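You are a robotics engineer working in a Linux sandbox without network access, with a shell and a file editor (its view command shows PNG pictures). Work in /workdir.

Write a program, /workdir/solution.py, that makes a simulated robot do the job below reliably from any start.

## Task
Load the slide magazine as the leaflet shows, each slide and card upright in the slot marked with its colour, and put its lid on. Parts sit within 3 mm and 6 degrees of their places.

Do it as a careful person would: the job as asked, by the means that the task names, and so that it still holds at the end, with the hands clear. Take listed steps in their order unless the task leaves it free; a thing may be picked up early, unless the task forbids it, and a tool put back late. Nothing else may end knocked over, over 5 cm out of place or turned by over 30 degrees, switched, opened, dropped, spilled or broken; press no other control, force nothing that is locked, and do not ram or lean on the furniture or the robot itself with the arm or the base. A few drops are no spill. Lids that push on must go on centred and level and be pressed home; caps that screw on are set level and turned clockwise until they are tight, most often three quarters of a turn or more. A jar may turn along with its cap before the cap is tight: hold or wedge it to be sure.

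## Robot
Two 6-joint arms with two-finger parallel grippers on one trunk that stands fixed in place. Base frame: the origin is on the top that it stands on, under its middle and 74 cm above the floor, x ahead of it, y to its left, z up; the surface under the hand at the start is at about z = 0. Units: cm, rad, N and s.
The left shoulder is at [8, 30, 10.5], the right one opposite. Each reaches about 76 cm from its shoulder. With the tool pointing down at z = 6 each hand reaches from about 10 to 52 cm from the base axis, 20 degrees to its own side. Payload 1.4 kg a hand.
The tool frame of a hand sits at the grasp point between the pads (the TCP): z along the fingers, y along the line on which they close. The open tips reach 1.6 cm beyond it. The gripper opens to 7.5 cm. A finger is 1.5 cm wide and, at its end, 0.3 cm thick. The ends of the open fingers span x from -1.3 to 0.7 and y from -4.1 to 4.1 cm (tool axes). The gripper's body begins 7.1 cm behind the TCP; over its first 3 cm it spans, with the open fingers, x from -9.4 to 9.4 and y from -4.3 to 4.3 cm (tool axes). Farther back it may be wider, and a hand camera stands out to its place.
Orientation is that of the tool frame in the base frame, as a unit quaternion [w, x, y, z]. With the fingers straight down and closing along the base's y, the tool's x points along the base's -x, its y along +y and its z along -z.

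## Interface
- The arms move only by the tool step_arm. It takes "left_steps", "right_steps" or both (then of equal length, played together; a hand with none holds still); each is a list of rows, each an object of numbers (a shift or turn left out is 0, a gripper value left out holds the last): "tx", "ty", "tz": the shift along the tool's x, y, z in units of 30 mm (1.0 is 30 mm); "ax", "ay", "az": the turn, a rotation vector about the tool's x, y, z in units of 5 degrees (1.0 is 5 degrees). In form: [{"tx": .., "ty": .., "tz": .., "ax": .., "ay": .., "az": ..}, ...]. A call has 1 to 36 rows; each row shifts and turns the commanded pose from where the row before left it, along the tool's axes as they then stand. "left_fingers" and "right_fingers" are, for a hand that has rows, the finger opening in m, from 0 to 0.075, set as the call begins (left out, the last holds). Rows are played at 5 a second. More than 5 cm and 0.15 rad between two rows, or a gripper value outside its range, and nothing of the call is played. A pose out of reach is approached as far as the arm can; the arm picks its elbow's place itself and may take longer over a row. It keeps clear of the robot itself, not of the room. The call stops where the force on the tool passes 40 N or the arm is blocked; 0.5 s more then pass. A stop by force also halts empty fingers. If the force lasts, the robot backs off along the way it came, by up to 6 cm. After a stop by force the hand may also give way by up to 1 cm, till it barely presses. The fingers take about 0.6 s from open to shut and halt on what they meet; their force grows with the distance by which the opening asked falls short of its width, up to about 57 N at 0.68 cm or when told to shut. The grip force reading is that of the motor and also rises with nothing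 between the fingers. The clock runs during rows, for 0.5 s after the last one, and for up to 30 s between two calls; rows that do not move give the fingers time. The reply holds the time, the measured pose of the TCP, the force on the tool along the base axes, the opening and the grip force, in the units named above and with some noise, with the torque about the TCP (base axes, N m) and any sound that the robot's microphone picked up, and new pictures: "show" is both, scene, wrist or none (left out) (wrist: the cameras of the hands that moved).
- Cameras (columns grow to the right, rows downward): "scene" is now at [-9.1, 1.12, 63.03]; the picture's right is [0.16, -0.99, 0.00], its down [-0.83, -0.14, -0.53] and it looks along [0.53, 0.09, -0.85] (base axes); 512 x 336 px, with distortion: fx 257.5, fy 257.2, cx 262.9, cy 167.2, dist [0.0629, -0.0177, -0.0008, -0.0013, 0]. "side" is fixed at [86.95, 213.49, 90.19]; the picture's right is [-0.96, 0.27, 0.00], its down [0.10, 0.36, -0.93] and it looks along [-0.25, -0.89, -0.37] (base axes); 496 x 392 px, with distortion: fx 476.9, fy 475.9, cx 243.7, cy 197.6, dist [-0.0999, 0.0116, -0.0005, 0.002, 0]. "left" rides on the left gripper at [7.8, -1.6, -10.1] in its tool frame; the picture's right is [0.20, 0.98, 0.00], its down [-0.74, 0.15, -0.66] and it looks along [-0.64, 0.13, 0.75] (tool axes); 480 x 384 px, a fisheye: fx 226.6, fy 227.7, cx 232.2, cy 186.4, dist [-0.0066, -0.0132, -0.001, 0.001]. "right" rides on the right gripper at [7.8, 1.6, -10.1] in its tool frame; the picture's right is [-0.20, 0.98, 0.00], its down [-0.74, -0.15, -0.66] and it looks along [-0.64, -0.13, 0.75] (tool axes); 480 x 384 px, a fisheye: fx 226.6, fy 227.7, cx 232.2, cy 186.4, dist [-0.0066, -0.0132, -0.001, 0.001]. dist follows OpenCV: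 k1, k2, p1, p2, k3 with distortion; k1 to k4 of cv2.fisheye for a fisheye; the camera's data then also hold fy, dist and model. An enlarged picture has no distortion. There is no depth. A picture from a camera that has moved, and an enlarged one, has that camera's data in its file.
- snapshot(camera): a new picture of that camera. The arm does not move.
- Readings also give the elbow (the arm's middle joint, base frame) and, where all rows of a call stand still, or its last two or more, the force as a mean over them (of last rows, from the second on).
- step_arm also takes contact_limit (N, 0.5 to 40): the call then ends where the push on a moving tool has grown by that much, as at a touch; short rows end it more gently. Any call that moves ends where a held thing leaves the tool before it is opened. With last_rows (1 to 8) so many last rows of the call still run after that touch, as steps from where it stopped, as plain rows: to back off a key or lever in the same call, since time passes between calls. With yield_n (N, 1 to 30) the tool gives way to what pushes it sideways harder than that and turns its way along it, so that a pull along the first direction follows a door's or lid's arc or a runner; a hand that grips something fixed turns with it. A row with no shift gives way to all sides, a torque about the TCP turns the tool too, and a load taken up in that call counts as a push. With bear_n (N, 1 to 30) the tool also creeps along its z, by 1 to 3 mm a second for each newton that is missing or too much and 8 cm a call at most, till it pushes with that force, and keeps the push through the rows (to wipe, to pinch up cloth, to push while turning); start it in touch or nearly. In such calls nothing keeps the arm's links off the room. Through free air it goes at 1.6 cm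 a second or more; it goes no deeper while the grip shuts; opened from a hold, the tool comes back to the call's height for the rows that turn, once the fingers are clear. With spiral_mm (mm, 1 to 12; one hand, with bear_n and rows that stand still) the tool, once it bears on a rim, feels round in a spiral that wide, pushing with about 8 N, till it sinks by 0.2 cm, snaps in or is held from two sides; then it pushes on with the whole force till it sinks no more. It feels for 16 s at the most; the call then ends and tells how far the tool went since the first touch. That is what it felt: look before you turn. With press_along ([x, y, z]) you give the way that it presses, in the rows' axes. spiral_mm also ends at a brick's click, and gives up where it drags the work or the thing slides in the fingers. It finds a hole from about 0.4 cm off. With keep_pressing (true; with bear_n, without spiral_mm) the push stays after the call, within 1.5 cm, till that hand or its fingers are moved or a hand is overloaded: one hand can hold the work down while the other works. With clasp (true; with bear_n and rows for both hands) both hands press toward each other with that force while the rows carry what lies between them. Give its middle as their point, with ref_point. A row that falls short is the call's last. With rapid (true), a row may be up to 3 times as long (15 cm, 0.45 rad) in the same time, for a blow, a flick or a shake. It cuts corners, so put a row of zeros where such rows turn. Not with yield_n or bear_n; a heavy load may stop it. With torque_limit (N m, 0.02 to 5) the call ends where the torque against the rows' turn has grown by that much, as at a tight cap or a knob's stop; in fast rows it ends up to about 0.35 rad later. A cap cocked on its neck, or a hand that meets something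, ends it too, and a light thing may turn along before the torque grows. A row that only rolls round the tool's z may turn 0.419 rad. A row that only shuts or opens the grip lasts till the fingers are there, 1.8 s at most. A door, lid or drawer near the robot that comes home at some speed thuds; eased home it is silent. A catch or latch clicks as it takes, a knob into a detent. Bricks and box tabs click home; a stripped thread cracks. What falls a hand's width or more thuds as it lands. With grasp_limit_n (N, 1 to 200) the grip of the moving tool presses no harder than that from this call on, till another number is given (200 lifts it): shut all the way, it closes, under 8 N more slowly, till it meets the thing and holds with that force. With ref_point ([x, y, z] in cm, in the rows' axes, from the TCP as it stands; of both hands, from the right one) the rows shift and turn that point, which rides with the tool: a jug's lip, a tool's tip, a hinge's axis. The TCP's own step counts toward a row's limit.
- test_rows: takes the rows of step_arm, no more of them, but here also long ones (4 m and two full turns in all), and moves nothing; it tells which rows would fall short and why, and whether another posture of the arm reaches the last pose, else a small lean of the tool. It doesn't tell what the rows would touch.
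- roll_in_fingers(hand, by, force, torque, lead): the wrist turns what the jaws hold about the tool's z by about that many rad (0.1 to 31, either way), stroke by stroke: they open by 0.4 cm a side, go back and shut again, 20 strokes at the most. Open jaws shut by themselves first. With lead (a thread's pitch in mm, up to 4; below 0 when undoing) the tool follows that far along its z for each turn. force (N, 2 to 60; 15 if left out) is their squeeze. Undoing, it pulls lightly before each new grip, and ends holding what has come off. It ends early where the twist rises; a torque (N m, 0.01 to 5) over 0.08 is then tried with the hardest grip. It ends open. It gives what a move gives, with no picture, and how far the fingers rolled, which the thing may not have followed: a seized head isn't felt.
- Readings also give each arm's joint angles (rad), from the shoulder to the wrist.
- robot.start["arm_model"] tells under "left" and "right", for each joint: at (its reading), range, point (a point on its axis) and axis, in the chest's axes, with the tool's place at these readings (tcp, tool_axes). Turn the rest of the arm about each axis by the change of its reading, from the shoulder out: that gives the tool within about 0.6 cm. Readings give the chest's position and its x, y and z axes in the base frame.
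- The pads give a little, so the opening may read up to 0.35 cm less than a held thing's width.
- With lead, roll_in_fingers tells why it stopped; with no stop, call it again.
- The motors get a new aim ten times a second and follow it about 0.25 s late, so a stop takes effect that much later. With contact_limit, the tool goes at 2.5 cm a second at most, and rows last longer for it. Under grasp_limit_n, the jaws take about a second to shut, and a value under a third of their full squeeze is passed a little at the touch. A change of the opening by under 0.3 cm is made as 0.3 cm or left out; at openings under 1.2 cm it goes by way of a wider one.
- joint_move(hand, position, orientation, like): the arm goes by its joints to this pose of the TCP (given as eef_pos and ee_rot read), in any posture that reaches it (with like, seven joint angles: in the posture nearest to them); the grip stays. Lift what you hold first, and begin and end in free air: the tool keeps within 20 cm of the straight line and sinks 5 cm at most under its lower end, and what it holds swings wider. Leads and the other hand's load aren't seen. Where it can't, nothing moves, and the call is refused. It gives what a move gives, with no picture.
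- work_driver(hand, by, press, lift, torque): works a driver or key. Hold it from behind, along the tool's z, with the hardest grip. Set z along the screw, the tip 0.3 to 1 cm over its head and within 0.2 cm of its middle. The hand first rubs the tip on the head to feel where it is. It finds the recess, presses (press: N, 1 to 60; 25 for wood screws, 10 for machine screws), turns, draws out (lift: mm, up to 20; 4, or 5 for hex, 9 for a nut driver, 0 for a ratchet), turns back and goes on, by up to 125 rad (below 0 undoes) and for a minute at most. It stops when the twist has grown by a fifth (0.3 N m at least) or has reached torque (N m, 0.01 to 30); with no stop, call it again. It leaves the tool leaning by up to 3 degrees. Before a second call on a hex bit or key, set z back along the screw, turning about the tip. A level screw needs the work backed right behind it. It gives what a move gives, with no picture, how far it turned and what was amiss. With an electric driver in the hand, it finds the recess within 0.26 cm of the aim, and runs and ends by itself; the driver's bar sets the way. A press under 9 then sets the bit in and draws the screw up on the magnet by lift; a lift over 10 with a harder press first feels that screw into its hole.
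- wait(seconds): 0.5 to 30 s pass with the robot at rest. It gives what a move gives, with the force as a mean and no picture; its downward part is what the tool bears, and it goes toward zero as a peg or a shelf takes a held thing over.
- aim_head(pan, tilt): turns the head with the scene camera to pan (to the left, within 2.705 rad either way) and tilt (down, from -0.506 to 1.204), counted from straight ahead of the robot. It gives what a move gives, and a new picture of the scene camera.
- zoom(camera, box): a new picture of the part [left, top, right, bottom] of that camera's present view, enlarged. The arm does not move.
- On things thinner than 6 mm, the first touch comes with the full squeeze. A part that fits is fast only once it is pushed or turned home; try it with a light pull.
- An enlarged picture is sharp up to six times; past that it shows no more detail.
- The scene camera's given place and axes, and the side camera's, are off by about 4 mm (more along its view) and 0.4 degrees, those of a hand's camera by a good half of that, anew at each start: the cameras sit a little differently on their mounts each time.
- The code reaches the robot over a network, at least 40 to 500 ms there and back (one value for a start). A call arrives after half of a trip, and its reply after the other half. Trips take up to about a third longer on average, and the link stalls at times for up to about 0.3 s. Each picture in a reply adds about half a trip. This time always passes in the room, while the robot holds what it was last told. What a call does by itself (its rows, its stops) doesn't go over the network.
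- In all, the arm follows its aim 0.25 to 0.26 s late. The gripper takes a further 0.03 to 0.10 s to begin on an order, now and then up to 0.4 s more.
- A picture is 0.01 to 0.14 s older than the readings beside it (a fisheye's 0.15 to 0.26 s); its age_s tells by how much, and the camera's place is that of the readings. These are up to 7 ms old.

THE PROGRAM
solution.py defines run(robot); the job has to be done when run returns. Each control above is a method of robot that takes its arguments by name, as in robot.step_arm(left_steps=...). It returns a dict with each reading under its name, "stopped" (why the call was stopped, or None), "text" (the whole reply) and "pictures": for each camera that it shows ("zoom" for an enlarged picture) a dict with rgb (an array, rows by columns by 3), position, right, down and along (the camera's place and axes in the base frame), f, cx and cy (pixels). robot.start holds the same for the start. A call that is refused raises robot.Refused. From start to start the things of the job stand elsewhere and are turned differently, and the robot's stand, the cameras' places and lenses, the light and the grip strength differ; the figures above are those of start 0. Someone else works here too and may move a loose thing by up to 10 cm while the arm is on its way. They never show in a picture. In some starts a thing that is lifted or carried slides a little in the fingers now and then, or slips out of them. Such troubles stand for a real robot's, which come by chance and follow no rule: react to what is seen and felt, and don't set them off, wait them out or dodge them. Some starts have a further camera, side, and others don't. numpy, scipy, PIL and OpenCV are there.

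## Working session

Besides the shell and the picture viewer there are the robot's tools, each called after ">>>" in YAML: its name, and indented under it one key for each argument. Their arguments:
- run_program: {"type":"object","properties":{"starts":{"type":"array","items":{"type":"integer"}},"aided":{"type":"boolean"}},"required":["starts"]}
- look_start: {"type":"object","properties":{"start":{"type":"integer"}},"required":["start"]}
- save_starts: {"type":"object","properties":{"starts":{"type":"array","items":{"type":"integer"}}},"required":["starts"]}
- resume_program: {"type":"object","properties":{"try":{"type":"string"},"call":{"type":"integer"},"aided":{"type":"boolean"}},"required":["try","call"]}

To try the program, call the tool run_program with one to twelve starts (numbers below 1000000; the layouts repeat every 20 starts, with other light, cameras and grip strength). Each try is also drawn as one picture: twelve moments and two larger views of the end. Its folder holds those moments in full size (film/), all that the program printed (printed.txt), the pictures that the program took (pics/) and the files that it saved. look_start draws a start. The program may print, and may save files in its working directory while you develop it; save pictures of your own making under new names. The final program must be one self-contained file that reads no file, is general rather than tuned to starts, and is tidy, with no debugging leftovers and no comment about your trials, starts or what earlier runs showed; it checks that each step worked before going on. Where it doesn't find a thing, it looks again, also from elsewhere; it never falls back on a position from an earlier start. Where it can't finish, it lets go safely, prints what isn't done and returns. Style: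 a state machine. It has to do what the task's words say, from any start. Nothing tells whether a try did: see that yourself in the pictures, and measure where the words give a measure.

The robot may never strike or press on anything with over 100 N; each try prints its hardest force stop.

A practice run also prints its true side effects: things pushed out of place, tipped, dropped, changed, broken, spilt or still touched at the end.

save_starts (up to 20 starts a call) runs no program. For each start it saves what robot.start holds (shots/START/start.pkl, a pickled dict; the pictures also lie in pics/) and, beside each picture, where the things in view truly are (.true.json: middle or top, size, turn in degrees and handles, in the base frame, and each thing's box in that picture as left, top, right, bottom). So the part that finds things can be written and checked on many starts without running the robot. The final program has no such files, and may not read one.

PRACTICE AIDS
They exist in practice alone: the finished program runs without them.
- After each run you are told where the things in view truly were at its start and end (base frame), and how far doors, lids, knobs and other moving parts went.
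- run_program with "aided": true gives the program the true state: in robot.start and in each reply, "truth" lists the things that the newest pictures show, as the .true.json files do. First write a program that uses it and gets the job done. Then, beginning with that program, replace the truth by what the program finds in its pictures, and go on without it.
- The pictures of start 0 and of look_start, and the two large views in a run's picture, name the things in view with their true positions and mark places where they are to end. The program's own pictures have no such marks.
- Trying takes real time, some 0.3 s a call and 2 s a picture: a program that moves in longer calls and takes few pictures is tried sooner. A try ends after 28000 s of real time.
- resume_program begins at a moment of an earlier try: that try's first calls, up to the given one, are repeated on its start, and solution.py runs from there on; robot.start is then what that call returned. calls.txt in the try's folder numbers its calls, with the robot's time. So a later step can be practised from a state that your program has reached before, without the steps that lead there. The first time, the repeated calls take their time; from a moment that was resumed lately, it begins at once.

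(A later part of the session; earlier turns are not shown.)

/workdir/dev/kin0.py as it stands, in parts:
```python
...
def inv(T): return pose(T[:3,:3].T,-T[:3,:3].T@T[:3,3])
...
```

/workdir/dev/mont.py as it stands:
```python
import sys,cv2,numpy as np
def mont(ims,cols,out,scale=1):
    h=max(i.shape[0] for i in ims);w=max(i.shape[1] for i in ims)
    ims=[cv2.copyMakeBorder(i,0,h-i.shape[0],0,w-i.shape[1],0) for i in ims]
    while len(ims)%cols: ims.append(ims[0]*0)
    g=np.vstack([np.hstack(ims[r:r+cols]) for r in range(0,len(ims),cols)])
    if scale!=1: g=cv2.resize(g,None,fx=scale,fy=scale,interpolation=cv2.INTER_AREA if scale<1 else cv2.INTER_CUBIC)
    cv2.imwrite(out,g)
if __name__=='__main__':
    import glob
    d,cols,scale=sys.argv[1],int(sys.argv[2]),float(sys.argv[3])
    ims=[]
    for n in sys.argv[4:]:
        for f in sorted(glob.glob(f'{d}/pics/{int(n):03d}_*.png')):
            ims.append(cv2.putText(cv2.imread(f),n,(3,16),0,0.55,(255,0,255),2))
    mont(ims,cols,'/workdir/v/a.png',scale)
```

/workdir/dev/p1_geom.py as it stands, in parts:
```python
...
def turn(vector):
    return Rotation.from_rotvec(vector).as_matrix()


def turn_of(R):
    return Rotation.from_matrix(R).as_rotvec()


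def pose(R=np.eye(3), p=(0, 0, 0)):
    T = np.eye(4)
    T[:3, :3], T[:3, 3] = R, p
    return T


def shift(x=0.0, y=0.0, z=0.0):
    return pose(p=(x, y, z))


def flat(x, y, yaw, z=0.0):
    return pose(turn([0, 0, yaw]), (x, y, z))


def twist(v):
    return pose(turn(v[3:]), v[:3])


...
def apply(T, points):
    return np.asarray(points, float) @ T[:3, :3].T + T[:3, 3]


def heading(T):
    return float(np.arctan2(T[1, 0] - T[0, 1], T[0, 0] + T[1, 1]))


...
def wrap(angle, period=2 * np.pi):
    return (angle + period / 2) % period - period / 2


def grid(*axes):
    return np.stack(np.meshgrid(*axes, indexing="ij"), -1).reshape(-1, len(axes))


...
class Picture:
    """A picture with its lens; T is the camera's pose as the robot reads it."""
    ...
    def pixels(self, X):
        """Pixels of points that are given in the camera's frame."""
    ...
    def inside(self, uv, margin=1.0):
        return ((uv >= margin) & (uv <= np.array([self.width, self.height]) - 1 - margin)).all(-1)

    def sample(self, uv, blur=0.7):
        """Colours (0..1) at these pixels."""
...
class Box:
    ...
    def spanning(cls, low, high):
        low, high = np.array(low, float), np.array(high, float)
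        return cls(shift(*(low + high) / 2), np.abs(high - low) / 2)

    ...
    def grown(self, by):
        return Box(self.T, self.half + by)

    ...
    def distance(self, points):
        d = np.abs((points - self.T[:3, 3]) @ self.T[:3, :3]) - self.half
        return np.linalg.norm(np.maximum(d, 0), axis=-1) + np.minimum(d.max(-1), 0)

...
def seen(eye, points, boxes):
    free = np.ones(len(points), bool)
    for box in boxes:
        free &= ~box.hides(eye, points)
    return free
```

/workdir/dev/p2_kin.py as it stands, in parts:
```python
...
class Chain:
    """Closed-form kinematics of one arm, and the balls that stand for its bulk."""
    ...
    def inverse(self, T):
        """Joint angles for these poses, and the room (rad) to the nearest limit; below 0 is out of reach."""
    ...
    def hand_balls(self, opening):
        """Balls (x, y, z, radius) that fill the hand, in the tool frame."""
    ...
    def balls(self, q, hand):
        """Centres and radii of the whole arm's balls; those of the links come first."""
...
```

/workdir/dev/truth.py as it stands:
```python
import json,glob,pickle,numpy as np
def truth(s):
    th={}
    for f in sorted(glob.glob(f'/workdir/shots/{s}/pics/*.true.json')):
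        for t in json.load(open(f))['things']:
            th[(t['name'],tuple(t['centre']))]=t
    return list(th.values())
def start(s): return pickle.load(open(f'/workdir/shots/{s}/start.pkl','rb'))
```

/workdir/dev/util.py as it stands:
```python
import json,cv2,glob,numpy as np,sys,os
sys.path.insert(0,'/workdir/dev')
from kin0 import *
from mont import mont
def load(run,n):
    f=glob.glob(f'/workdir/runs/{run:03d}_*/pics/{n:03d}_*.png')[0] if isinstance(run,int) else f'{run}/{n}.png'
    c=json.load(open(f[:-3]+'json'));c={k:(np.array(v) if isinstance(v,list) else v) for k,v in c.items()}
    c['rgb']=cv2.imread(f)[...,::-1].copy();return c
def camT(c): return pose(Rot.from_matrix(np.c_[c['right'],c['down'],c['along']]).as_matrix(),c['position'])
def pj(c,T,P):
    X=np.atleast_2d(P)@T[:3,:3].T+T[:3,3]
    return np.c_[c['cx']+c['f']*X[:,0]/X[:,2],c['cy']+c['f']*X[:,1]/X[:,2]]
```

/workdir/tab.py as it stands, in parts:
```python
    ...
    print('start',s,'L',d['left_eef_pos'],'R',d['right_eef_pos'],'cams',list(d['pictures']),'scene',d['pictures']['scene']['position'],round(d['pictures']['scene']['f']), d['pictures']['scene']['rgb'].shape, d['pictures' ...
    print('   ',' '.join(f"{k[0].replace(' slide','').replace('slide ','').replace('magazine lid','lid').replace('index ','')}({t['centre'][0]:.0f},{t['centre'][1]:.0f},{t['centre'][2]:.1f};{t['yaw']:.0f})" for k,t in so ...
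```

```bash
cd /workdir/dev; cat > reach.py <<'E'
for f in ['p0_head','p1_geom','p2_kin']: exec(open(f+'.py').read())
from truth import *
ORDER='brown grey pink green purple orange cardA black teal red white blue yellow cardB'.split()
SEAT=dict(brown=('A',12,0),green=('A',4,0),cardA=('A',-4,0),orange=('A',-12,0),pink=('A',8,1),grey=('A',0,1),red=('A',-8,1),black=('B',-12,0),yellow=('B',-4,0),blue=('B',4,0),cardB=('B',12,0),teal=('B',-8,1),white=('B',0,1),purple=('B',8,1))
def layout(s):
    T={t['name']:t for t in truth(s)}
    P=lambda t,z=0:flat(*t['centre'][:2],np.radians(t['yaw']),z)
    racks=dict(A=P(T['grey slide'])@shift(0,-3.3),B=P(T['white slide'])@shift(0,-3.3))
    sl={n:racks[r]@shift(x,3.3 if b else -3.3,4.5 if b else 3.3) for n,(r,x,b) in SEAT.items()}
    return racks,sl,P(T['slide magazine']),P(T['magazine lid'])
def grasp(th,gx,depth=1.0):
    R=turn([0,th,0])@np.diag([1.,-1,-1])
    return pose(R,np.array([gx,0,2.5-depth])-R@[0,0,TIP])
def clear(C,q,op,boxes):
    c,r=C.balls(q,C.hand_balls(op))
    d=c[...,2]-r
    d[...,:2]=9
    for b in boxes: d=np.minimum(d,b.distance(c)-r)
    return d.min(-1)
def rng(a,ok):
    return f'{a[ok].min():.0f}..{a[ok].max():.0f}' if ok.any() else '-'
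if __name__=='__main__':
  ths=np.arange(-40,91,2.5)
  for s in range(19):
    st=start(s);racks,sl,mag,lid=layout(s)
    Cs={h:Chain(st,h) for h in('left','right')}
    fixed=[Box.spanning([-15,-4.6,0],[15,4.6,2]).at(r) for r in racks.values()]+[Box.spanning([-15,2.3,0],[15,4.3,3.2]).at(r) for r in racks.values()]
    fixed+=[Box.spanning([-3.4,-5.6,0],[3.4,7.2,3.8]).at(mag),Box.spanning([-3.3,-6.4,0],[3.3,6.4,6.5]).at(lid),Box.spanning([-4.5,-4.5,0],[4.5,4.5,6]),Box(pose(turn([0,-.2,0]),(-6,0,30)),[2.5,2.5,31])]
    out=[]
    for k,n in enumerate(ORDER):
        boxes=fixed+[Box(sl[m],[2.5,.15,2.5]) for m in ORDER[k+1:]]
        txt=[];direct=[]
        for h,C in Cs.items():
            pick=np.zeros(len(ths),bool);place=pick.copy()
            G=np.array([grasp(np.radians(t),np.clip(t/30,0,1.5)) for t in ths])
            for F in (np.eye(4),HALF_TURN):
                for tgt,acc in ((sl[n],pick),(mag@shift(0,6-.8*k,5.2),place)):
                    ok=np.ones(len(ths),bool)
                    for dz in (0,3):
                        q,room=C.inverse(shift(0,0,dz)@tgt@F@G)
                        ok&=(room>0.08)&(clear(C,q,1.5,boxes)>0.3)
                    acc|=ok
            txt.append(h[0]+' pick '+rng(ths,pick)+' place '+rng(ths,place))
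            if (pick&place).any(): direct.append(np.abs(ths[pick&place]).min())
        out.append(f'{n}:{min(direct):.0f}' if direct else f'\n     !!{n} {txt}\n')
    print(s,' '.join(out))
E
python3 reach.py
```

```text
0 brown:0 grey:25 pink:10 green:10 purple:0 orange:38 cardA:22 black:0 teal:0 red:40 white:0 blue:0 yellow:0 cardB:0
1 brown:5 grey:42 pink:28 green:15 purple:0 orange:45 cardA:30 black:0 teal:0 red:52 white:0 blue:0 yellow:0 cardB:0
2 brown:0 grey:0 pink:0 green:0 purple:0 orange:0 cardA:0 black:0 teal:0 red:0 white:0 blue:0 yellow:0 cardB:0
3 brown:2 grey:15 pink:8 green:2 purple:0 orange:30 cardA:15 black:0 teal:0 red:30 white:0 blue:0 yellow:0 cardB:0
4 brown:0 grey:0 pink:0 green:0 purple:25 orange:0 cardA:0 black:0 teal:0 red:0 white:10 blue:12 yellow:0 cardB:28
5 brown:0 grey:0 pink:0 green:0 purple:28 orange:0 cardA:0 black:0 teal:2 red:0 white:12 blue:12 yellow:2 cardB:28
6 brown:8 grey:38 pink:25 green:18 purple:0 
     !!orange ['l pick 45..55 place -35..42', 'r pick - place 32..62']
 cardA:32 black:0 teal:0 red:50 white:0 blue:0 yellow:0 cardB:0
7 brown:0 grey:0 pink:0 green:0 purple:32 orange:2 cardA:0 black:0 teal:5 red:0 white:18 blue:18 yellow:5 cardB:32
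8 brown:0 grey:35 pink:10 green:10 purple:0 orange:35 cardA:22 black:0 teal:0 red:45 white:0 blue:0 yellow:0 cardB:0
9 brown:15 grey:10 pink:5 green:2 
     !!purple ['l pick - place 32..60', 'r pick - place -40..55']
 orange:0 cardA:0 black:8 teal:32 red:0 white:42 blue:32 yellow:18 cardB:45
10 brown:8 
     !!grey ['l pick - place -40..50', 'r pick - place 48..72']
 
     !!pink ['l pick 62..70 place -40..52', 'r pick - place 48..72']
 green:20 purple:0 orange:55 cardA:42 black:0 teal:0 
     !!red ['l pick - place -40..72', 'r pick - place 52..72']
 white:0 blue:0 yellow:0 cardB:0
11 brown:5 grey:38 pink:25 green:20 purple:0 orange:48 cardA:32 black:0 teal:0 red:52 white:0 blue:0 yellow:0 cardB:0
12 brown:0 grey:20 pink:8 green:5 purple:2 orange:32 cardA:18 black:0 teal:0 red:35 white:0 blue:0 yellow:0 cardB:0
13 brown:0 grey:0 pink:0 green:0 purple:0 orange:0 cardA:0 black:0 teal:0 red:0 white:0 blue:0 yellow:0 cardB:0
14 brown:20 grey:15 pink:10 green:8 purple:2 orange:25 cardA:12 black:0 teal:0 red:38 white:0 blue:0 yellow:0 cardB:0
15 brown:0 grey:30 pink:8 green:8 purple:5 orange:32 cardA:18 black:0 teal:0 red:42 white:0 blue:0 yellow:0 cardB:0
16 brown:5 
     !!grey ['l pick - place -40..42', 'r pick - place 32..65']
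 pink:38 green:18 purple:5 orange:50 cardA:38 black:0 teal:0 
     !!red ['l pick - place -40..62', 'r pick - place 35..70']
 white:0 blue:0 yellow:0 cardB:0
17 brown:0 grey:0 pink:0 green:0 purple:25 orange:0 cardA:0 black:0 teal:0 red:0 white:10 blue:15 yellow:2 cardB:32
18 brown:0 grey:10 pink:0 green:0 purple:0 orange:18 cardA:5 black:0 teal:0 red:20 white:0 blue:0 yellow:0 cardB:0
```

```bash
cd /workdir/dev; cat > reach2.py <<'E'
from reach import *
import sys
def show(s,n,h):
    st=start(s);racks,sl,mag,lid=layout(s);C=Chain(st,h);k=ORDER.index(n)
    fixed=[Box.spanning([-15,-4.6,0],[15,4.6,2]).at(r) for r in racks.values()]+[Box.spanning([-15,2.3,0],[15,4.3,3.2]).at(r) for r in racks.values()]
    boxes=fixed+[Box(sl[m],[2.5,.15,2.5]) for m in ORDER[k+1:]]
    d=sl[n][:2,3]-C.foot[:2];print(s,n,'dist',np.hypot(*d).round(1),'dev',np.degrees(wrap(heading(sl[n])-np.arctan2(d[1],d[0]),np.pi)).round())
    for nm,F in (('face0',np.eye(4)),('face1',HALF_TURN),('edge0',flat(0,0,np.pi/2)),('edge1',flat(0,0,-np.pi/2))):
        o=[]
        for t in range(-90,91,5):
            G=grasp(np.radians(t),np.clip(t/30,-1.5,1.5)) if nm[0]=='f' else grasp(np.radians(t),-0.5*np.sign(t),1.2)
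            q,room=C.inverse(sl[n]@F@G)
            if room>-0.29: o.append(f'{t}:{room:.2f}/{clear(C,q,1.5 if nm[0]=="f" else 6.2,boxes):.1f}')
        print('  ',nm,' '.join(o))
for a in [(10,'grey','left'),(10,'pink','left'),(10,'red','left'),(16,'grey','left'),(16,'red','left'),(9,'purple','right'),(6,'orange','left'),(1,'grey','left'),(11,'red','left')]: show(*a)
E
python3 reach2.py
```

```text
10 grey dist 60.2 dev 58.0
   face0 55:-0.15/0.9 60:0.14/-0.2 65:0.31/-1.3 70:0.41/-1.5 75:0.34/-1.8 80:0.28/-1.9 85:0.23/-2.9 90:0.20/-4.0
   face1 -75:-0.25/-2.8 -70:-0.12/-2.6 -65:-0.03/-1.5 -60:0.03/-0.5 -55:0.06/-0.3 -50:0.09/0.4 -45:0.10/0.4 -40:-0.11/0.4
   edge0 
   edge1 40:0.02/1.7 45:0.33/1.7 50:0.53/1.7 55:0.69/1.7 60:0.83/1.7 65:0.90/1.4 70:0.86/0.2 75:0.82/-0.9 80:0.80/-2.1 85:0.69/-3.1 90:0.49/-4.2
10 pink dist 56.3 dev 65.0
   face0 50:-0.14/2.6 55:0.07/2.5 60:0.20/2.5 65:0.31/1.6 70:0.34/0.4 75:0.25/-0.7 80:0.17/-1.9 85:0.09/-2.9 90:0.05/-4.0
   face1 -85:-0.26/-2.6 -80:0.07/-1.9 -75:0.20/-1.1 -70:0.26/-0.2 -65:0.29/0.7 -60:0.31/1.5 -55:0.31/2.0 -50:0.27/2.4 -45:0.20/2.5 -40:0.11/2.5 -35:-0.02/2.6
   edge0 
   edge1 30:0.07/2.5 35:0.38/2.5 40:0.59/2.4 45:0.76/2.4 50:0.90/2.4 55:1.03/2.3 60:1.05/2.3 65:1.01/1.4 70:0.98/0.2 75:0.93/-0.9 80:0.73/-2.1 85:0.54/-3.1 90:0.35/-4.2
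10 red dist 64.8 dev 52.0
   face0 65:0.04/-1.3 70:0.28/-1.5 75:0.44/-1.8 80:0.40/-1.9 85:0.36/-2.9 90:0.35/-4.0
   face1 -65:-0.27/-1.5 -60:-0.19/-0.4 -55:-0.14/-0.3 -50:-0.10/0.5
   edge0 
   edge1 55:0.04/2.3 60:0.31/2.3 65:0.49/1.4 70:0.62/0.2 75:0.72/-0.9 80:0.69/-2.1 85:0.67/-3.1 90:0.66/-4.2
16 grey dist 58.6 dev 58.0
   face0 50:-0.04/1.3 55:0.18/0.9 60:0.33/-0.3 65:0.46/-1.3 70:0.40/-1.6 75:0.33/-1.9 80:0.26/-1.9 85:0.21/-3.0 90:0.19/-4.0
   face1 -75:-0.21/-2.8 -70:-0.08/-2.6 -65:0.00/-1.5 -60:0.05/-0.5 -55:0.09/-0.3 -50:0.11/0.4 -45:0.12/0.4 -40:0.12/0.4 -35:0.04/0.6
   edge0 
   edge1 35:-0.10/1.7 40:0.28/1.7 45:0.50/1.7 50:0.67/1.7 55:0.81/1.7 60:0.94/1.7 65:0.90/1.4 70:0.86/0.2 75:0.82/-1.0 80:0.79/-2.1 85:0.64/-3.2 90:0.44/-4.2
16 red dist 63.2 dev 52.0
   face0 60:0.06/-0.3 65:0.29/-1.4 70:0.45/-1.6 75:0.44/-1.9 80:0.39/-1.9 85:0.35/-3.0 90:0.34/-4.0
   face1 -65:-0.25/-1.5 -60:-0.18/-0.5 -55:-0.13/-0.3 -50:-0.09/0.5 -45:-0.06/1.5
   edge0 
   edge1 50:0.00/2.4 55:0.30/2.3 60:0.49/2.3 65:0.64/1.4 70:0.75/0.2 75:0.72/-1.0 80:0.68/-2.1 85:0.66/-3.2 90:0.62/-4.2
9 purple dist 62.9 dev -43.0
   face0 -45:-0.27/-0.9 -40:-0.25/0.2 -35:-0.24/0.6
   face1 50:0.08/-0.7 55:0.33/-0.8 60:0.50/-0.8 65:0.64/-1.3 70:0.65/-1.6 75:0.60/-1.9 80:0.56/-1.9 85:0.54/-3.0 90:0.52/-4.0
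   edge0 -55:-0.28/-1.0 -50:-0.24/-0.6 -45:-0.20/-0.0 -40:-0.18/0.6
   edge1 55:-0.07/1.7 60:0.24/1.7 65:0.42/1.5 70:0.56/0.2 75:0.54/-0.9 80:0.50/-2.1 85:0.47/-3.2 90:0.46/-4.2
6 orange dist 62.6 dev 30.0
   face0 40:-0.07/2.0 45:0.31/1.6 50:0.52/1.3 55:0.68/0.8 60:0.81/-0.4 65:0.92/-1.6 70:0.88/-2.8 75:0.85/-2.5 80:0.82/-3.1 85:0.67/-4.2 90:0.48/-5.2
   face1 
   edge0 -75:-0.27/-2.5 -70:-0.14/-1.6 -65:-0.05/-0.7 -60:-0.09/0.2
   edge1 70:0.02/-1.0 75:0.25/-2.1 80:0.28/-3.3 85:0.24/-4.4 90:0.22/-5.4
1 grey dist 56.5 dev 49.0
   face0 35:0.02/2.4 40:0.27/2.0 45:0.45/1.6 50:0.58/1.3 55:0.70/0.9 60:0.65/-0.3 65:0.58/-1.3 70:0.51/-1.6 75:0.45/-1.9 80:0.40/-1.9 85:0.36/-3.0 90:0.34/-4.0
   face1 -65:-0.26/-1.5 -60:-0.19/-0.5 -55:-0.14/-0.3 -50:-0.10/0.4 -45:-0.08/0.4 -40:-0.07/0.4 -35:-0.06/0.6 -30:-0.06/0.8 -25:-0.07/1.2 -20:-0.08/1.6 -15:-0.19/2.0
   edge0 -35:-0.28/1.2 -30:-0.27/1.7 -25:-0.27/1.7 -20:-0.27/1.7 -15:-0.28/1.7
   edge1 35:0.13/1.7 40:0.37/1.7 45:0.55/1.7 50:0.70/1.7 55:0.83/1.7 60:0.80/1.7 65:0.74/1.4 70:0.69/0.2 75:0.64/-1.0 80:0.61/-2.1 85:0.58/-3.2 90:0.44/-4.2
11 red dist 64.1 dev 34.0
   face0 45:-0.19/2.6 50:0.24/2.0 55:0.46/0.8 60:0.62/-0.3 65:0.76/-1.4 70:0.82/-1.5 75:0.78/-1.8 80:0.76/-1.9 85:0.74/-3.0 90:0.57/-4.1
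   face1 
   edge0 -70:-0.27/-0.4 -65:-0.17/0.5 -60:-0.10/1.4
   edge1 70:-0.03/0.1 75:0.23/-1.0 80:0.34/-2.1 85:0.30/-3.2 90:0.28/-4.3
```

```bash
cd /workdir/dev; cat > m4.py <<'E'
from util import *
# rectified cross-section helpers: overlay a wireframe on the close zooms
T=pickle.load(open('mT.pkl','rb'))
c0=load(4,10)
ims=[]
for n in (11,12):
    c=load(4,n);t=inv(camT(c))@camT(c0)@T[0]
    s=2;im=cv2.resize(c['rgb'][...,::-1],None,fx=s,fy=s,interpolation=cv2.INTER_CUBIC)
    ims.append(im)
c=load(4,17);ims=[cv2.resize(c['rgb'][...,::-1],None,fx=2,fy=2,interpolation=cv2.INTER_CUBIC),cv2.resize(load(4,22)['rgb'][...,::-1],None,fx=2,fy=2,interpolation=cv2.INTER_CUBIC)]
mont(ims,2,'../v/a.png',0.8)
E
python3 m4.py
```

```text
(no output)
```

View /workdir/v/a.png

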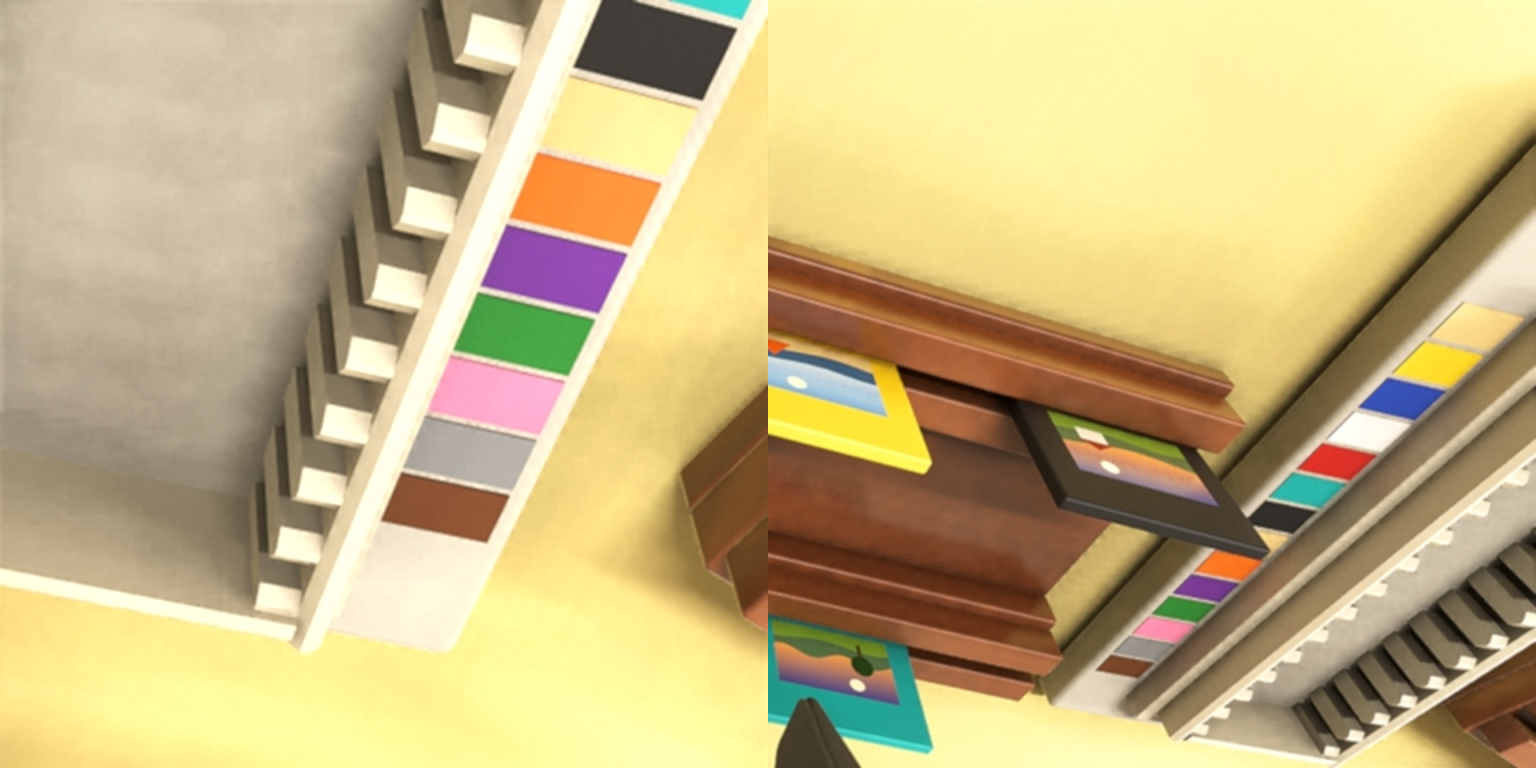

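```bash
cd /workdir/dev; cat > p3_fit.py <<'E'

# ---------------------------------------------------------------- fitting a shape to a picture

class Shape:
    """What a thing looks like: short pieces of its edges, spots of known colour, and its solid boxes."""

    def __init__(self):
        self.edges, self.spots, self.boxes = np.zeros((0, 13)), np.zeros((0, 6)), []

    def line(self, a, b, weight=1.0, piece=0.7, across=(0, 0, 0), step=(0, 0, 0)):
        """An edge; step is the change of colour when it is crossed along across, where that is known."""
        a, b = np.array(a, float), np.array(b, float)
        n = max(1, round(np.linalg.norm(b - a) / piece))
        rows = [np.r_[a + (b - a) * (i + 0.5) / n, (b - a) * 0.4 / n, across, step, weight] for i in range(n)]
        self.edges = np.vstack([self.edges, rows])

    def outline(self, box, weight=1.0, piece=0.7, axes=(0, 1, 2)):
        corners = box.corners()
        for axis in axes:
            bit = 4 >> axis
            for i in range(8):
                if not i & bit:
                    self.line(corners[i], corners[i | bit], weight, piece)

    def sticker(self, x0, x1, y0, y1, z, step):
        """The rim of a flat coloured patch that faces up."""
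        size = np.linalg.norm(step)
        for a, b, across in (((x0, y0), (x1, y0), (0, 1)), ((x0, y1), (x1, y1), (0, -1)),
                             ((x0, y0), (x0, y1), (1, 0)), ((x1, y0), (x1, y1), (-1, 0))):
            self.line((*a, z), (*b, z), min(1.0, 2 * size), 0.75, (*across, 0), step / size)

    def paint(self, points, colour):
        points = np.atleast_2d(points)
        self.spots = np.vstack([self.spots, np.c_[points, np.tile(colour, (len(points), 1))]])

    def add(self, other, T):
        edges, spots = other.edges.copy(), other.spots.copy()
        edges[:, :3], spots[:, :3] = apply(T, edges[:, :3]), apply(T, spots[:, :3])
        edges[:, 3:6], edges[:, 6:9] = edges[:, 3:6] @ T[:3, :3].T, edges[:, 6:9] @ T[:3, :3].T
        self.edges, self.spots = np.vstack([self.edges, edges]), np.vstack([self.spots, spots])
        self.boxes += [box.at(T) for box in other.boxes]
        return self


class Match:
    """A shape's pose T in the camera's frame, with the share of its edges that were seen there."""

    def __init__(self, T, score=0.0, colour=0.0, count=0, spread=None):
        self.T, self.score, self.colour, self.count, self.spread = T, score, colour, count, spread


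class Fitter:
    """Finds a shape in a picture, near the pose T (camera's frame); other boxes, in that frame, hide parts of it."""

    def __init__(self, picture, shape, T, hiding=()):
        self.picture, self.shape, self.T, self.hiding = picture, shape, T, list(hiding)

    def visible(self, T, points):
        X = apply(T, points)
        boxes = [box.at(T).grown(-0.02) for box in self.shape.boxes] + self.hiding
        return (X[:, 2] > 1) & self.picture.inside(self.picture.pixels(X), 3) & seen(np.zeros(3), X, boxes)

    def moves(self, T, points):
        """Pixels of the points, and how they move with a small twist of the shape."""
        uv = self.picture.pixels(apply(T, points))
        steps = np.eye(6) * 1e-3
        return uv, np.stack([self.picture.pixels(apply(T @ twist(s), points)) - uv for s in steps], -1) * 1e3

    def pieces(self, T):
        """The edges in view, their pixel spans and their pixel normals."""
        e = self.shape.edges
        e = e[self.visible(T, e[:, :3] + e[:, 3:6]) & self.visible(T, e[:, :3] - e[:, 3:6])]
        uv = self.picture.pixels(apply(T, e[:, :3]))
        span = self.picture.pixels(apply(T, e[:, :3] + e[:, 3:6])) - uv
        length = np.linalg.norm(span, axis=1, keepdims=True)
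        normal = span[:, ::-1] * [1, -1] / np.maximum(length, 1e-6)
        across = self.picture.pixels(apply(T, e[:, :3] + 0.01 * e[:, 6:9])) - uv
        normal *= np.where((across * normal).sum(1, keepdims=True) < 0, -1, 1)
        keep = length[:, 0] > 0.8
        return e[keep], span[keep], normal[keep]

    @staticmethod
    def strength(change, step):
        """How much a change of colour is like the edge's own, from 0 to 1."""
        g = np.where(step.any(-1), np.maximum((change * step).sum(-1), 0), np.linalg.norm(change, axis=-1))
        return g ** 2 / (g ** 2 + 0.03 ** 2), g

    def likeness(self, T, twists, blur):
        """For each twist of the shape, how well the spots' colours agree with the picture."""
        spots = self.shape.spots[self.visible(T, self.shape.spots[:, :3])]
        if len(spots) < 6:
            return np.zeros(len(twists))
        uv, J = self.moves(T, spots[:, :3])
        want = hue_space(spots[:, 3:])
        want -= want.mean(0)
        out = []
        for part in np.array_split(twists, 1 + len(twists) * len(spots) // 400000):
            got = hue_space(self.picture.sample(uv + np.einsum("nij,hj->hni", J, part), blur))
            got -= got.mean(1, keepdims=True)
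            out.append((got * want).sum((1, 2)) / np.sqrt(((got ** 2).sum((1, 2)) + 1e-3) * (want ** 2).sum() + 1e-9))
        return np.concatenate(out)

    def crispness(self, T, twists, blur):
        """For each twist of the shape, how well its edges lie on edges of the picture."""
        e, _, normal = self.pieces(T)
        if not len(e):
            return np.zeros(len(twists))
        uv, J = self.moves(T, e[:, :3])
        out = []
        for part in np.array_split(twists, 1 + len(twists) * len(e) // 400000):
            at = uv + np.einsum("nij,hj->hni", J, part)
            change = self.picture.sample(at + normal * blur, blur) - self.picture.sample(at - normal * blur, blur)
            out.append(self.strength(change * 0.35, e[:, 9:12])[0] @ e[:, 12] / e[:, 12].sum())
        return np.concatenate(out)

    def search(self, spread, grain, keep=3, tries=4000, colour=1.0):
        """The best few poses within the spread (a covariance of twists), each good to about grain cm."""
        random = np.random.default_rng(0)
        values, axes = np.linalg.eigh(spread)
        root = axes * np.sqrt(np.maximum(values, 0))
        blur = max(0.8, round(grain * self.picture.f[0] / np.linalg.norm(self.T[:3, 3]), 1))

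        def merit(units, width):
            twists = units @ root.T
            return (self.crispness(self.T, twists, width) + colour * self.likeness(self.T, twists, width)
                    - 0.004 * (units ** 2).sum(1))

        points = self.shape.edges[self.visible(self.T, self.shape.edges[:, :3]), :3]
        if len(points) < 4:
            return []
        J = self.moves(self.T, points)[1].reshape(-1, 6) @ root
        gains, ways = np.linalg.eigh(J.T @ J / len(points))
        gains = np.sqrt(np.maximum(gains, 1e-9))
        units = random.normal(size=(tries, 6)) * 1.2
        scores, found = merit(units, 1.5 * blur), []
        for _ in range(3 * keep):
            best = units[np.argmax(scores)]
            scores[np.linalg.norm((units - best) @ ways * gains, axis=1) < 5 * blur] = -9
            for width in (3.0, 2.0, 1.2, 0.7):
                near = best + random.normal(size=(120, 6)) * np.minimum(width * blur / gains, 0.3 * width) @ ways.T
                near[0] = best
                values = merit(near, blur)
                best = near[np.argmax(values)]
            found.append((values.max(), self.T @ twist(root @ best)))
        return [T for _, T in sorted(found, key=lambda pair: -pair[0])[:keep]]

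    def offsets(self, T, window):
        """For each edge in view: the offset (px) to the likeliest edge of the picture, its strength and its lever."""
        e, span, normal = self.pieces(T)
        uv, J = self.moves(T, e[:, :3])
        d = np.arange(-2.5 * window - 1.5, 2.5 * window + 1.6, 0.5)
        at = (uv[:, None, None] + d[:, None, None] * normal[:, None, None]
              + np.linspace(-1, 1, 7)[:, None] * span[:, None, None])
        profile = self.picture.sample(at).mean(2)
        power, g = self.strength(profile[:, 2:] - profile[:, :-2], e[:, None, 9:12])
        d = d[2:-2]
        low, mid, high = g[:, :-2], g[:, 1:-1], g[:, 2:]
        merit = np.where((mid >= low) & (mid > high), power[:, 1:-1] * np.exp(-0.5 * (d / window) ** 2), 0)
        rows, best = np.arange(len(e)), merit.argmax(1)
        fine = 0.25 * (high - low)[rows, best] / np.maximum((2 * mid - low - high)[rows, best], 1e-6)
        power = np.where(merit[rows, best] > 0, power[rows, best + 1], 0)
        return d[best] + np.clip(fine, -0.25, 0.25), power, e[:, 12], np.einsum("ni,nij->nj", normal, J)

    def refine(self, T, spread, windows=(4, 3, 2, 1.5, 1.2, 1, 1)):
        """Draws the edges onto those of the picture, from T on."""
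        prior = np.linalg.inv(spread + np.eye(6) * 1e-9)
        for window in windows:
            if len(self.pieces(T)[0]) < 6:
                return Match(T)
            d, power, weight, J = self.offsets(T, window)
            away = inv(self.T) @ T
            away = np.r_[away[:3, 3], turn_of(away[:3, :3])]
            step = np.zeros(6)
            for _ in range(4):
                w = weight * power / (1 + ((d - J @ step) / (0.6 * window)) ** 2) ** 2
                information = J.T @ (J * w[:, None]) + prior
                step = np.linalg.solve(information, J.T @ (w * d) - prior @ away)
            T = T @ twist(step)
        score = (weight * power * np.exp(-0.5 * (d - J @ step) ** 2)).sum() / weight.sum()
        colour = self.likeness(T, np.zeros((1, 6)), 0.7)[0]
        return Match(T, score, colour, weight.sum(), np.linalg.inv(information))

    def find(self, spread, grain=0.1, keep=3, tries=4000, colour=1.0):
        matches = [self.refine(T, spread) for T in self.search(spread, grain, keep, tries, colour)]
        return max(matches, key=lambda m: m.score + colour * m.colour, default=Match(self.T))


def hue_space(rgb):
    """Colours in terms that count hue for more than brightness."""
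    return rgb @ np.array([[0.35, 1.0, 0.6], [0.35, -1.0, 0.6], [0.35, 0.0, -1.2]], np.float32)


def spread_of(cm, degrees):
    """A covariance of twists from the standard deviations along and about the axes."""
    return np.diag(np.r_[np.broadcast_to(cm, 3), np.radians(np.broadcast_to(degrees, 3))] ** 2)


def carried(spread, T):
    """The spread of twists in one frame, as twists of the frame that lies at T in it."""
    R, (x, y, z) = T[:3, :3], T[:3, 3]
    A = np.block([[R.T, R.T @ np.array([[0, z, -y], [-z, 0, x], [y, -x, 0]])], [np.zeros((3, 3)), R.T]])
    return A @ spread @ A.T
E
cat > p4_kit.py <<'E'

# ---------------------------------------------------------------- the kit

PALETTE = {name: np.array(rgb) / 255 for name, rgb in {
    "brown": (112, 62, 42), "grey": (140, 140, 140), "pink": (232, 125, 165), "green": (50, 135, 50),
    "purple": (110, 55, 145), "orange": (245, 120, 35), "card": (228, 195, 125), "black": (52, 52, 50),
    "teal": (40, 170, 155), "red": (205, 45, 42), "white": (235, 232, 222), "blue": (50, 75, 175),
    "yellow": (240, 205, 35)}.items()}
PLATE, WALL, LABEL = np.array([0.76, 0.74, 0.69]), np.array([0.78, 0.74, 0.62]), np.array([0.82, 0.2, 0.19])
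WOOD, TOP = np.array([0.42, 0.22, 0.13]), np.array([0.85, 0.78, 0.42])

SLOTS, PITCH, FIRST_SLOT = 14, 0.8, 5.99
FLOOR, LEDGE, RIM = 1.5, 2.4, 3.62
SLIDE = np.array([2.5, 0.15, 2.5])
TAB = Box.spanning((-1.25, -0.15, 2.5), (1.25, 0.15, 3.4))
GROOVES = ((-3.3, 0.8), (3.3, 2.0))
DIM=dict(xi=3.64,xo=5.11,w=0.34,lx=3.01,l0=-6.02,l1=-7.89,gx=3.38,g0=-5.6,g1=7.15,gz=LEDGE,wx=3.0,wz=3.42,rx=2.8,rz=RIM,tx=2.1,tz=3.55,w0=-5.19,w1=6.77,tw=0.175,tb=3.38,y0=FIRST_SLOT)

def slot_y(k):
    return DIM['y0'] - PITCH * k


def mark_points(k):
    return grid([-4.85, -4.4, -3.95, 3.95, 4.4, 4.85], [slot_y(k)], [FLOOR])


def magazine_shape(marks=None):
    """The magazine: x across the slots, y from the label to the far end. marks are the slots' colours, if read."""
    from types import SimpleNamespace
    D=SimpleNamespace(**DIM)
    s = Shape()
    s.boxes = [Box.spanning((-5.4, -8.25, 0), (5.4, 8.25, FLOOR)), Box.spanning((-D.gx, D.g0, 0), (D.gx, D.g1, D.gz)),
               Box.spanning((-D.wx, D.w0, 0), (D.wx, D.w1, min(D.wz,D.tb))),
               *[Box.spanning((side * (D.rx-.03), D.w0, 0), (side * (D.rx+.03), D.w1, D.rz)) for side in (-1, 1)]]
    s.sticker(-D.lx, D.lx, D.l1, D.l0, FLOOR, LABEL - PLATE)
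    s.paint(grid(np.linspace(-2.7, 2.7, 7), [-7.7, -6.25], [FLOOR]), LABEL)
    s.paint(grid([-4.8, -3.8, 3.8, 4.8], [-7.5, -6.5, -5.5, 7.0, 7.7], [FLOOR]), PLATE)
    s.paint(grid([-2.4, 0, 2.4], np.linspace(-4, 6, 5), [3.5]), WALL * 0.8)
    for side in (-1, 1):
        for k in range(SLOTS):
            colour = PALETTE[marks[k]] if marks else PLATE * 0.5
            s.sticker(*sorted((side * D.xi, side * D.xo)), slot_y(k) - D.w, slot_y(k) + D.w, FLOOR, colour - PLATE)
            if k:
                y=slot_y(k-.5)
                s.line((side*D.tx,y,D.tz),(side*2.6,y,D.tz),0.4)
                for t in (-1,1): s.line((side*D.tx,y+t*D.tw,D.tb),(side*2.6,y+t*D.tw,D.tb),0.3)
                for t in (-1,1): s.line((side*D.tx,y+t*D.tw,D.tb),(side*D.tx,y,D.tz),0.3)
        for x, z in ((D.gx, D.gz), (D.wx, D.wz), (D.rx, D.rz)):
            s.line((side * x, -5, z), (side * x, 6.6, z), 0.5)
    for y in (D.g0,D.g1): s.line((-3.2,y,D.gz),(3.2,y,D.gz),0.3)
    if marks:
        for k in range(SLOTS):
            s.paint(mark_points(k), PALETTE[marks[k]])
    else:
        s.outline(s.boxes[0], 0.5)
    return s
E
cat > lib.py <<'E'
import os,glob,json,pickle,sys
D0=os.path.dirname(os.path.abspath(__file__)) if '__file__' in globals() else '/workdir/dev'
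for _f in sorted(glob.glob('/workdir/dev/p[0-9]*.py')): exec(compile(open(_f).read(),_f,'exec'))
from mont import mont
from truth import truth,start
def rundir(run): return glob.glob(f'/workdir/runs/{run:03d}_*')[0]
def load(run,n):
    f=glob.glob(f'{rundir(run)}/pics/{n:03d}_*.png')[0]
    c=json.load(open(f[:-3]+'json'));c['rgb']=cv2.imread(f)[...,::-1].copy();return Picture(c)
def draw(F,T,s=2,im=None,col=(0,255,0)):
    if im is None: im=cv2.resize(F.picture.rgb[...,::-1],None,fx=s,fy=s,interpolation=cv2.INTER_CUBIC)
    e,span,n=F.pieces(T);uv=F.picture.pixels(apply(T,e[:,:3]))
    for a,b in zip(uv-span*.7,uv+span*.7):
        cv2.line(im,tuple(np.round(((a+.5)*s-.5)*16).astype(int).tolist()),tuple(np.round(((b+.5)*s-.5)*16).astype(int).tolist()),col,1,cv2.LINE_AA,4)
    return im
MARKS='brown grey pink green purple orange card black teal red white blue yellow card'.split()
def vec(T): return np.round(np.r_[T[:3,3],np.degrees(turn_of(T[:3,:3]))],2)
np.set_printoptions(suppress=True,linewidth=170)
E
cat > t2.py <<'E'
from lib import *
M=flat(36.6,18.8,np.radians(-133));S=magazine_shape(MARKS)
ims=[];res={}
for run,n in [(4,3),(4,4),(4,6),(4,10),(4,11),(4,12),(4,16),(4,17),(4,22),(2,9),(2,12)]:
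    p=load(run,n);T0=inv(p.T)@M;F=Fitter(p,S,T0)
    t=time.time()
    m=F.find(carried(spread_of(.6,2.5),shift(0,0,-12)@inv(shift(0,0,-12))@shift(0,0,-8)))
    print(n,round(time.time()-t,2),round(m.score,2),round(m.colour,2),round(m.count),vec(inv(T0)@m.T),np.round(np.sqrt(np.diag(m.spread)),3))
    res[run,n]=m.T
    if n in(3,10,22,17): ims.append(draw(F,m.T))
pickle.dump(res,open('magT.pkl','wb'))
mont(ims,2,'../v/a.png',0.8)
E
python3 t2.py
```

```text
3 0.53 0.69 0.89 180 [ 0.54 -0.29  0.15 -2.82 -1.34  0.97] [0.013 0.008 0.026 0.004 0.004 0.001]
4 0.22 0.62 0.95 51 [ 0.6  -0.5   0.1  -1.7  -2.1  -0.32] [0.035 0.019 0.077 0.005 0.004 0.003]
6 0.22 0.55 0.94 63 [ 0.65 -0.55  0.12 -3.41 -0.51 -0.23] [0.029 0.013 0.063 0.004 0.005 0.002]
10 0.45 0.75 0.9 216 [ 0.86 -0.46  0.37 -2.87 -2.29 -0.28] [0.014 0.008 0.023 0.004 0.004 0.001]
11 0.21 0.63 0.93 52 [ 0.7  -0.53  0.19 -1.59 -1.   -0.97] [0.029 0.01  0.045 0.003 0.003 0.002]
12 0.24 0.48 0.98 66 [ 0.65 -0.53  0.52 -3.15 -0.38 -0.3 ] [0.012 0.027 0.052 0.01  0.005 0.003]
16 0.47 0.72 0.97 233 [-0.07 -1.17  0.13 -2.4  -1.71 -1.89] [0.01  0.012 0.024 0.005 0.004 0.001]
17 0.24 0.54 0.95 60 [ 0.08 -1.2   0.35 -3.08 -3.29 -0.64] [0.026 0.037 0.066 0.004 0.004 0.003]
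22 0.31 0.78 0.94 116 [-1.21 -1.6   0.51 -3.72  1.32  0.68] [0.069 0.06  0.076 0.006 0.007 0.006]
9 0.42 0.77 0.96 190 [-0.33 -0.3  -0.27 -0.3   0.17 -0.67] [0.076 0.044 0.1   0.006 0.003 0.004]
12 0.47 0.78 0.97 239 [ 0.82 -0.66  0.55 -1.79 -1.7  -0.2 ] [0.013 0.018 0.031 0.005 0.004 0.002]
```

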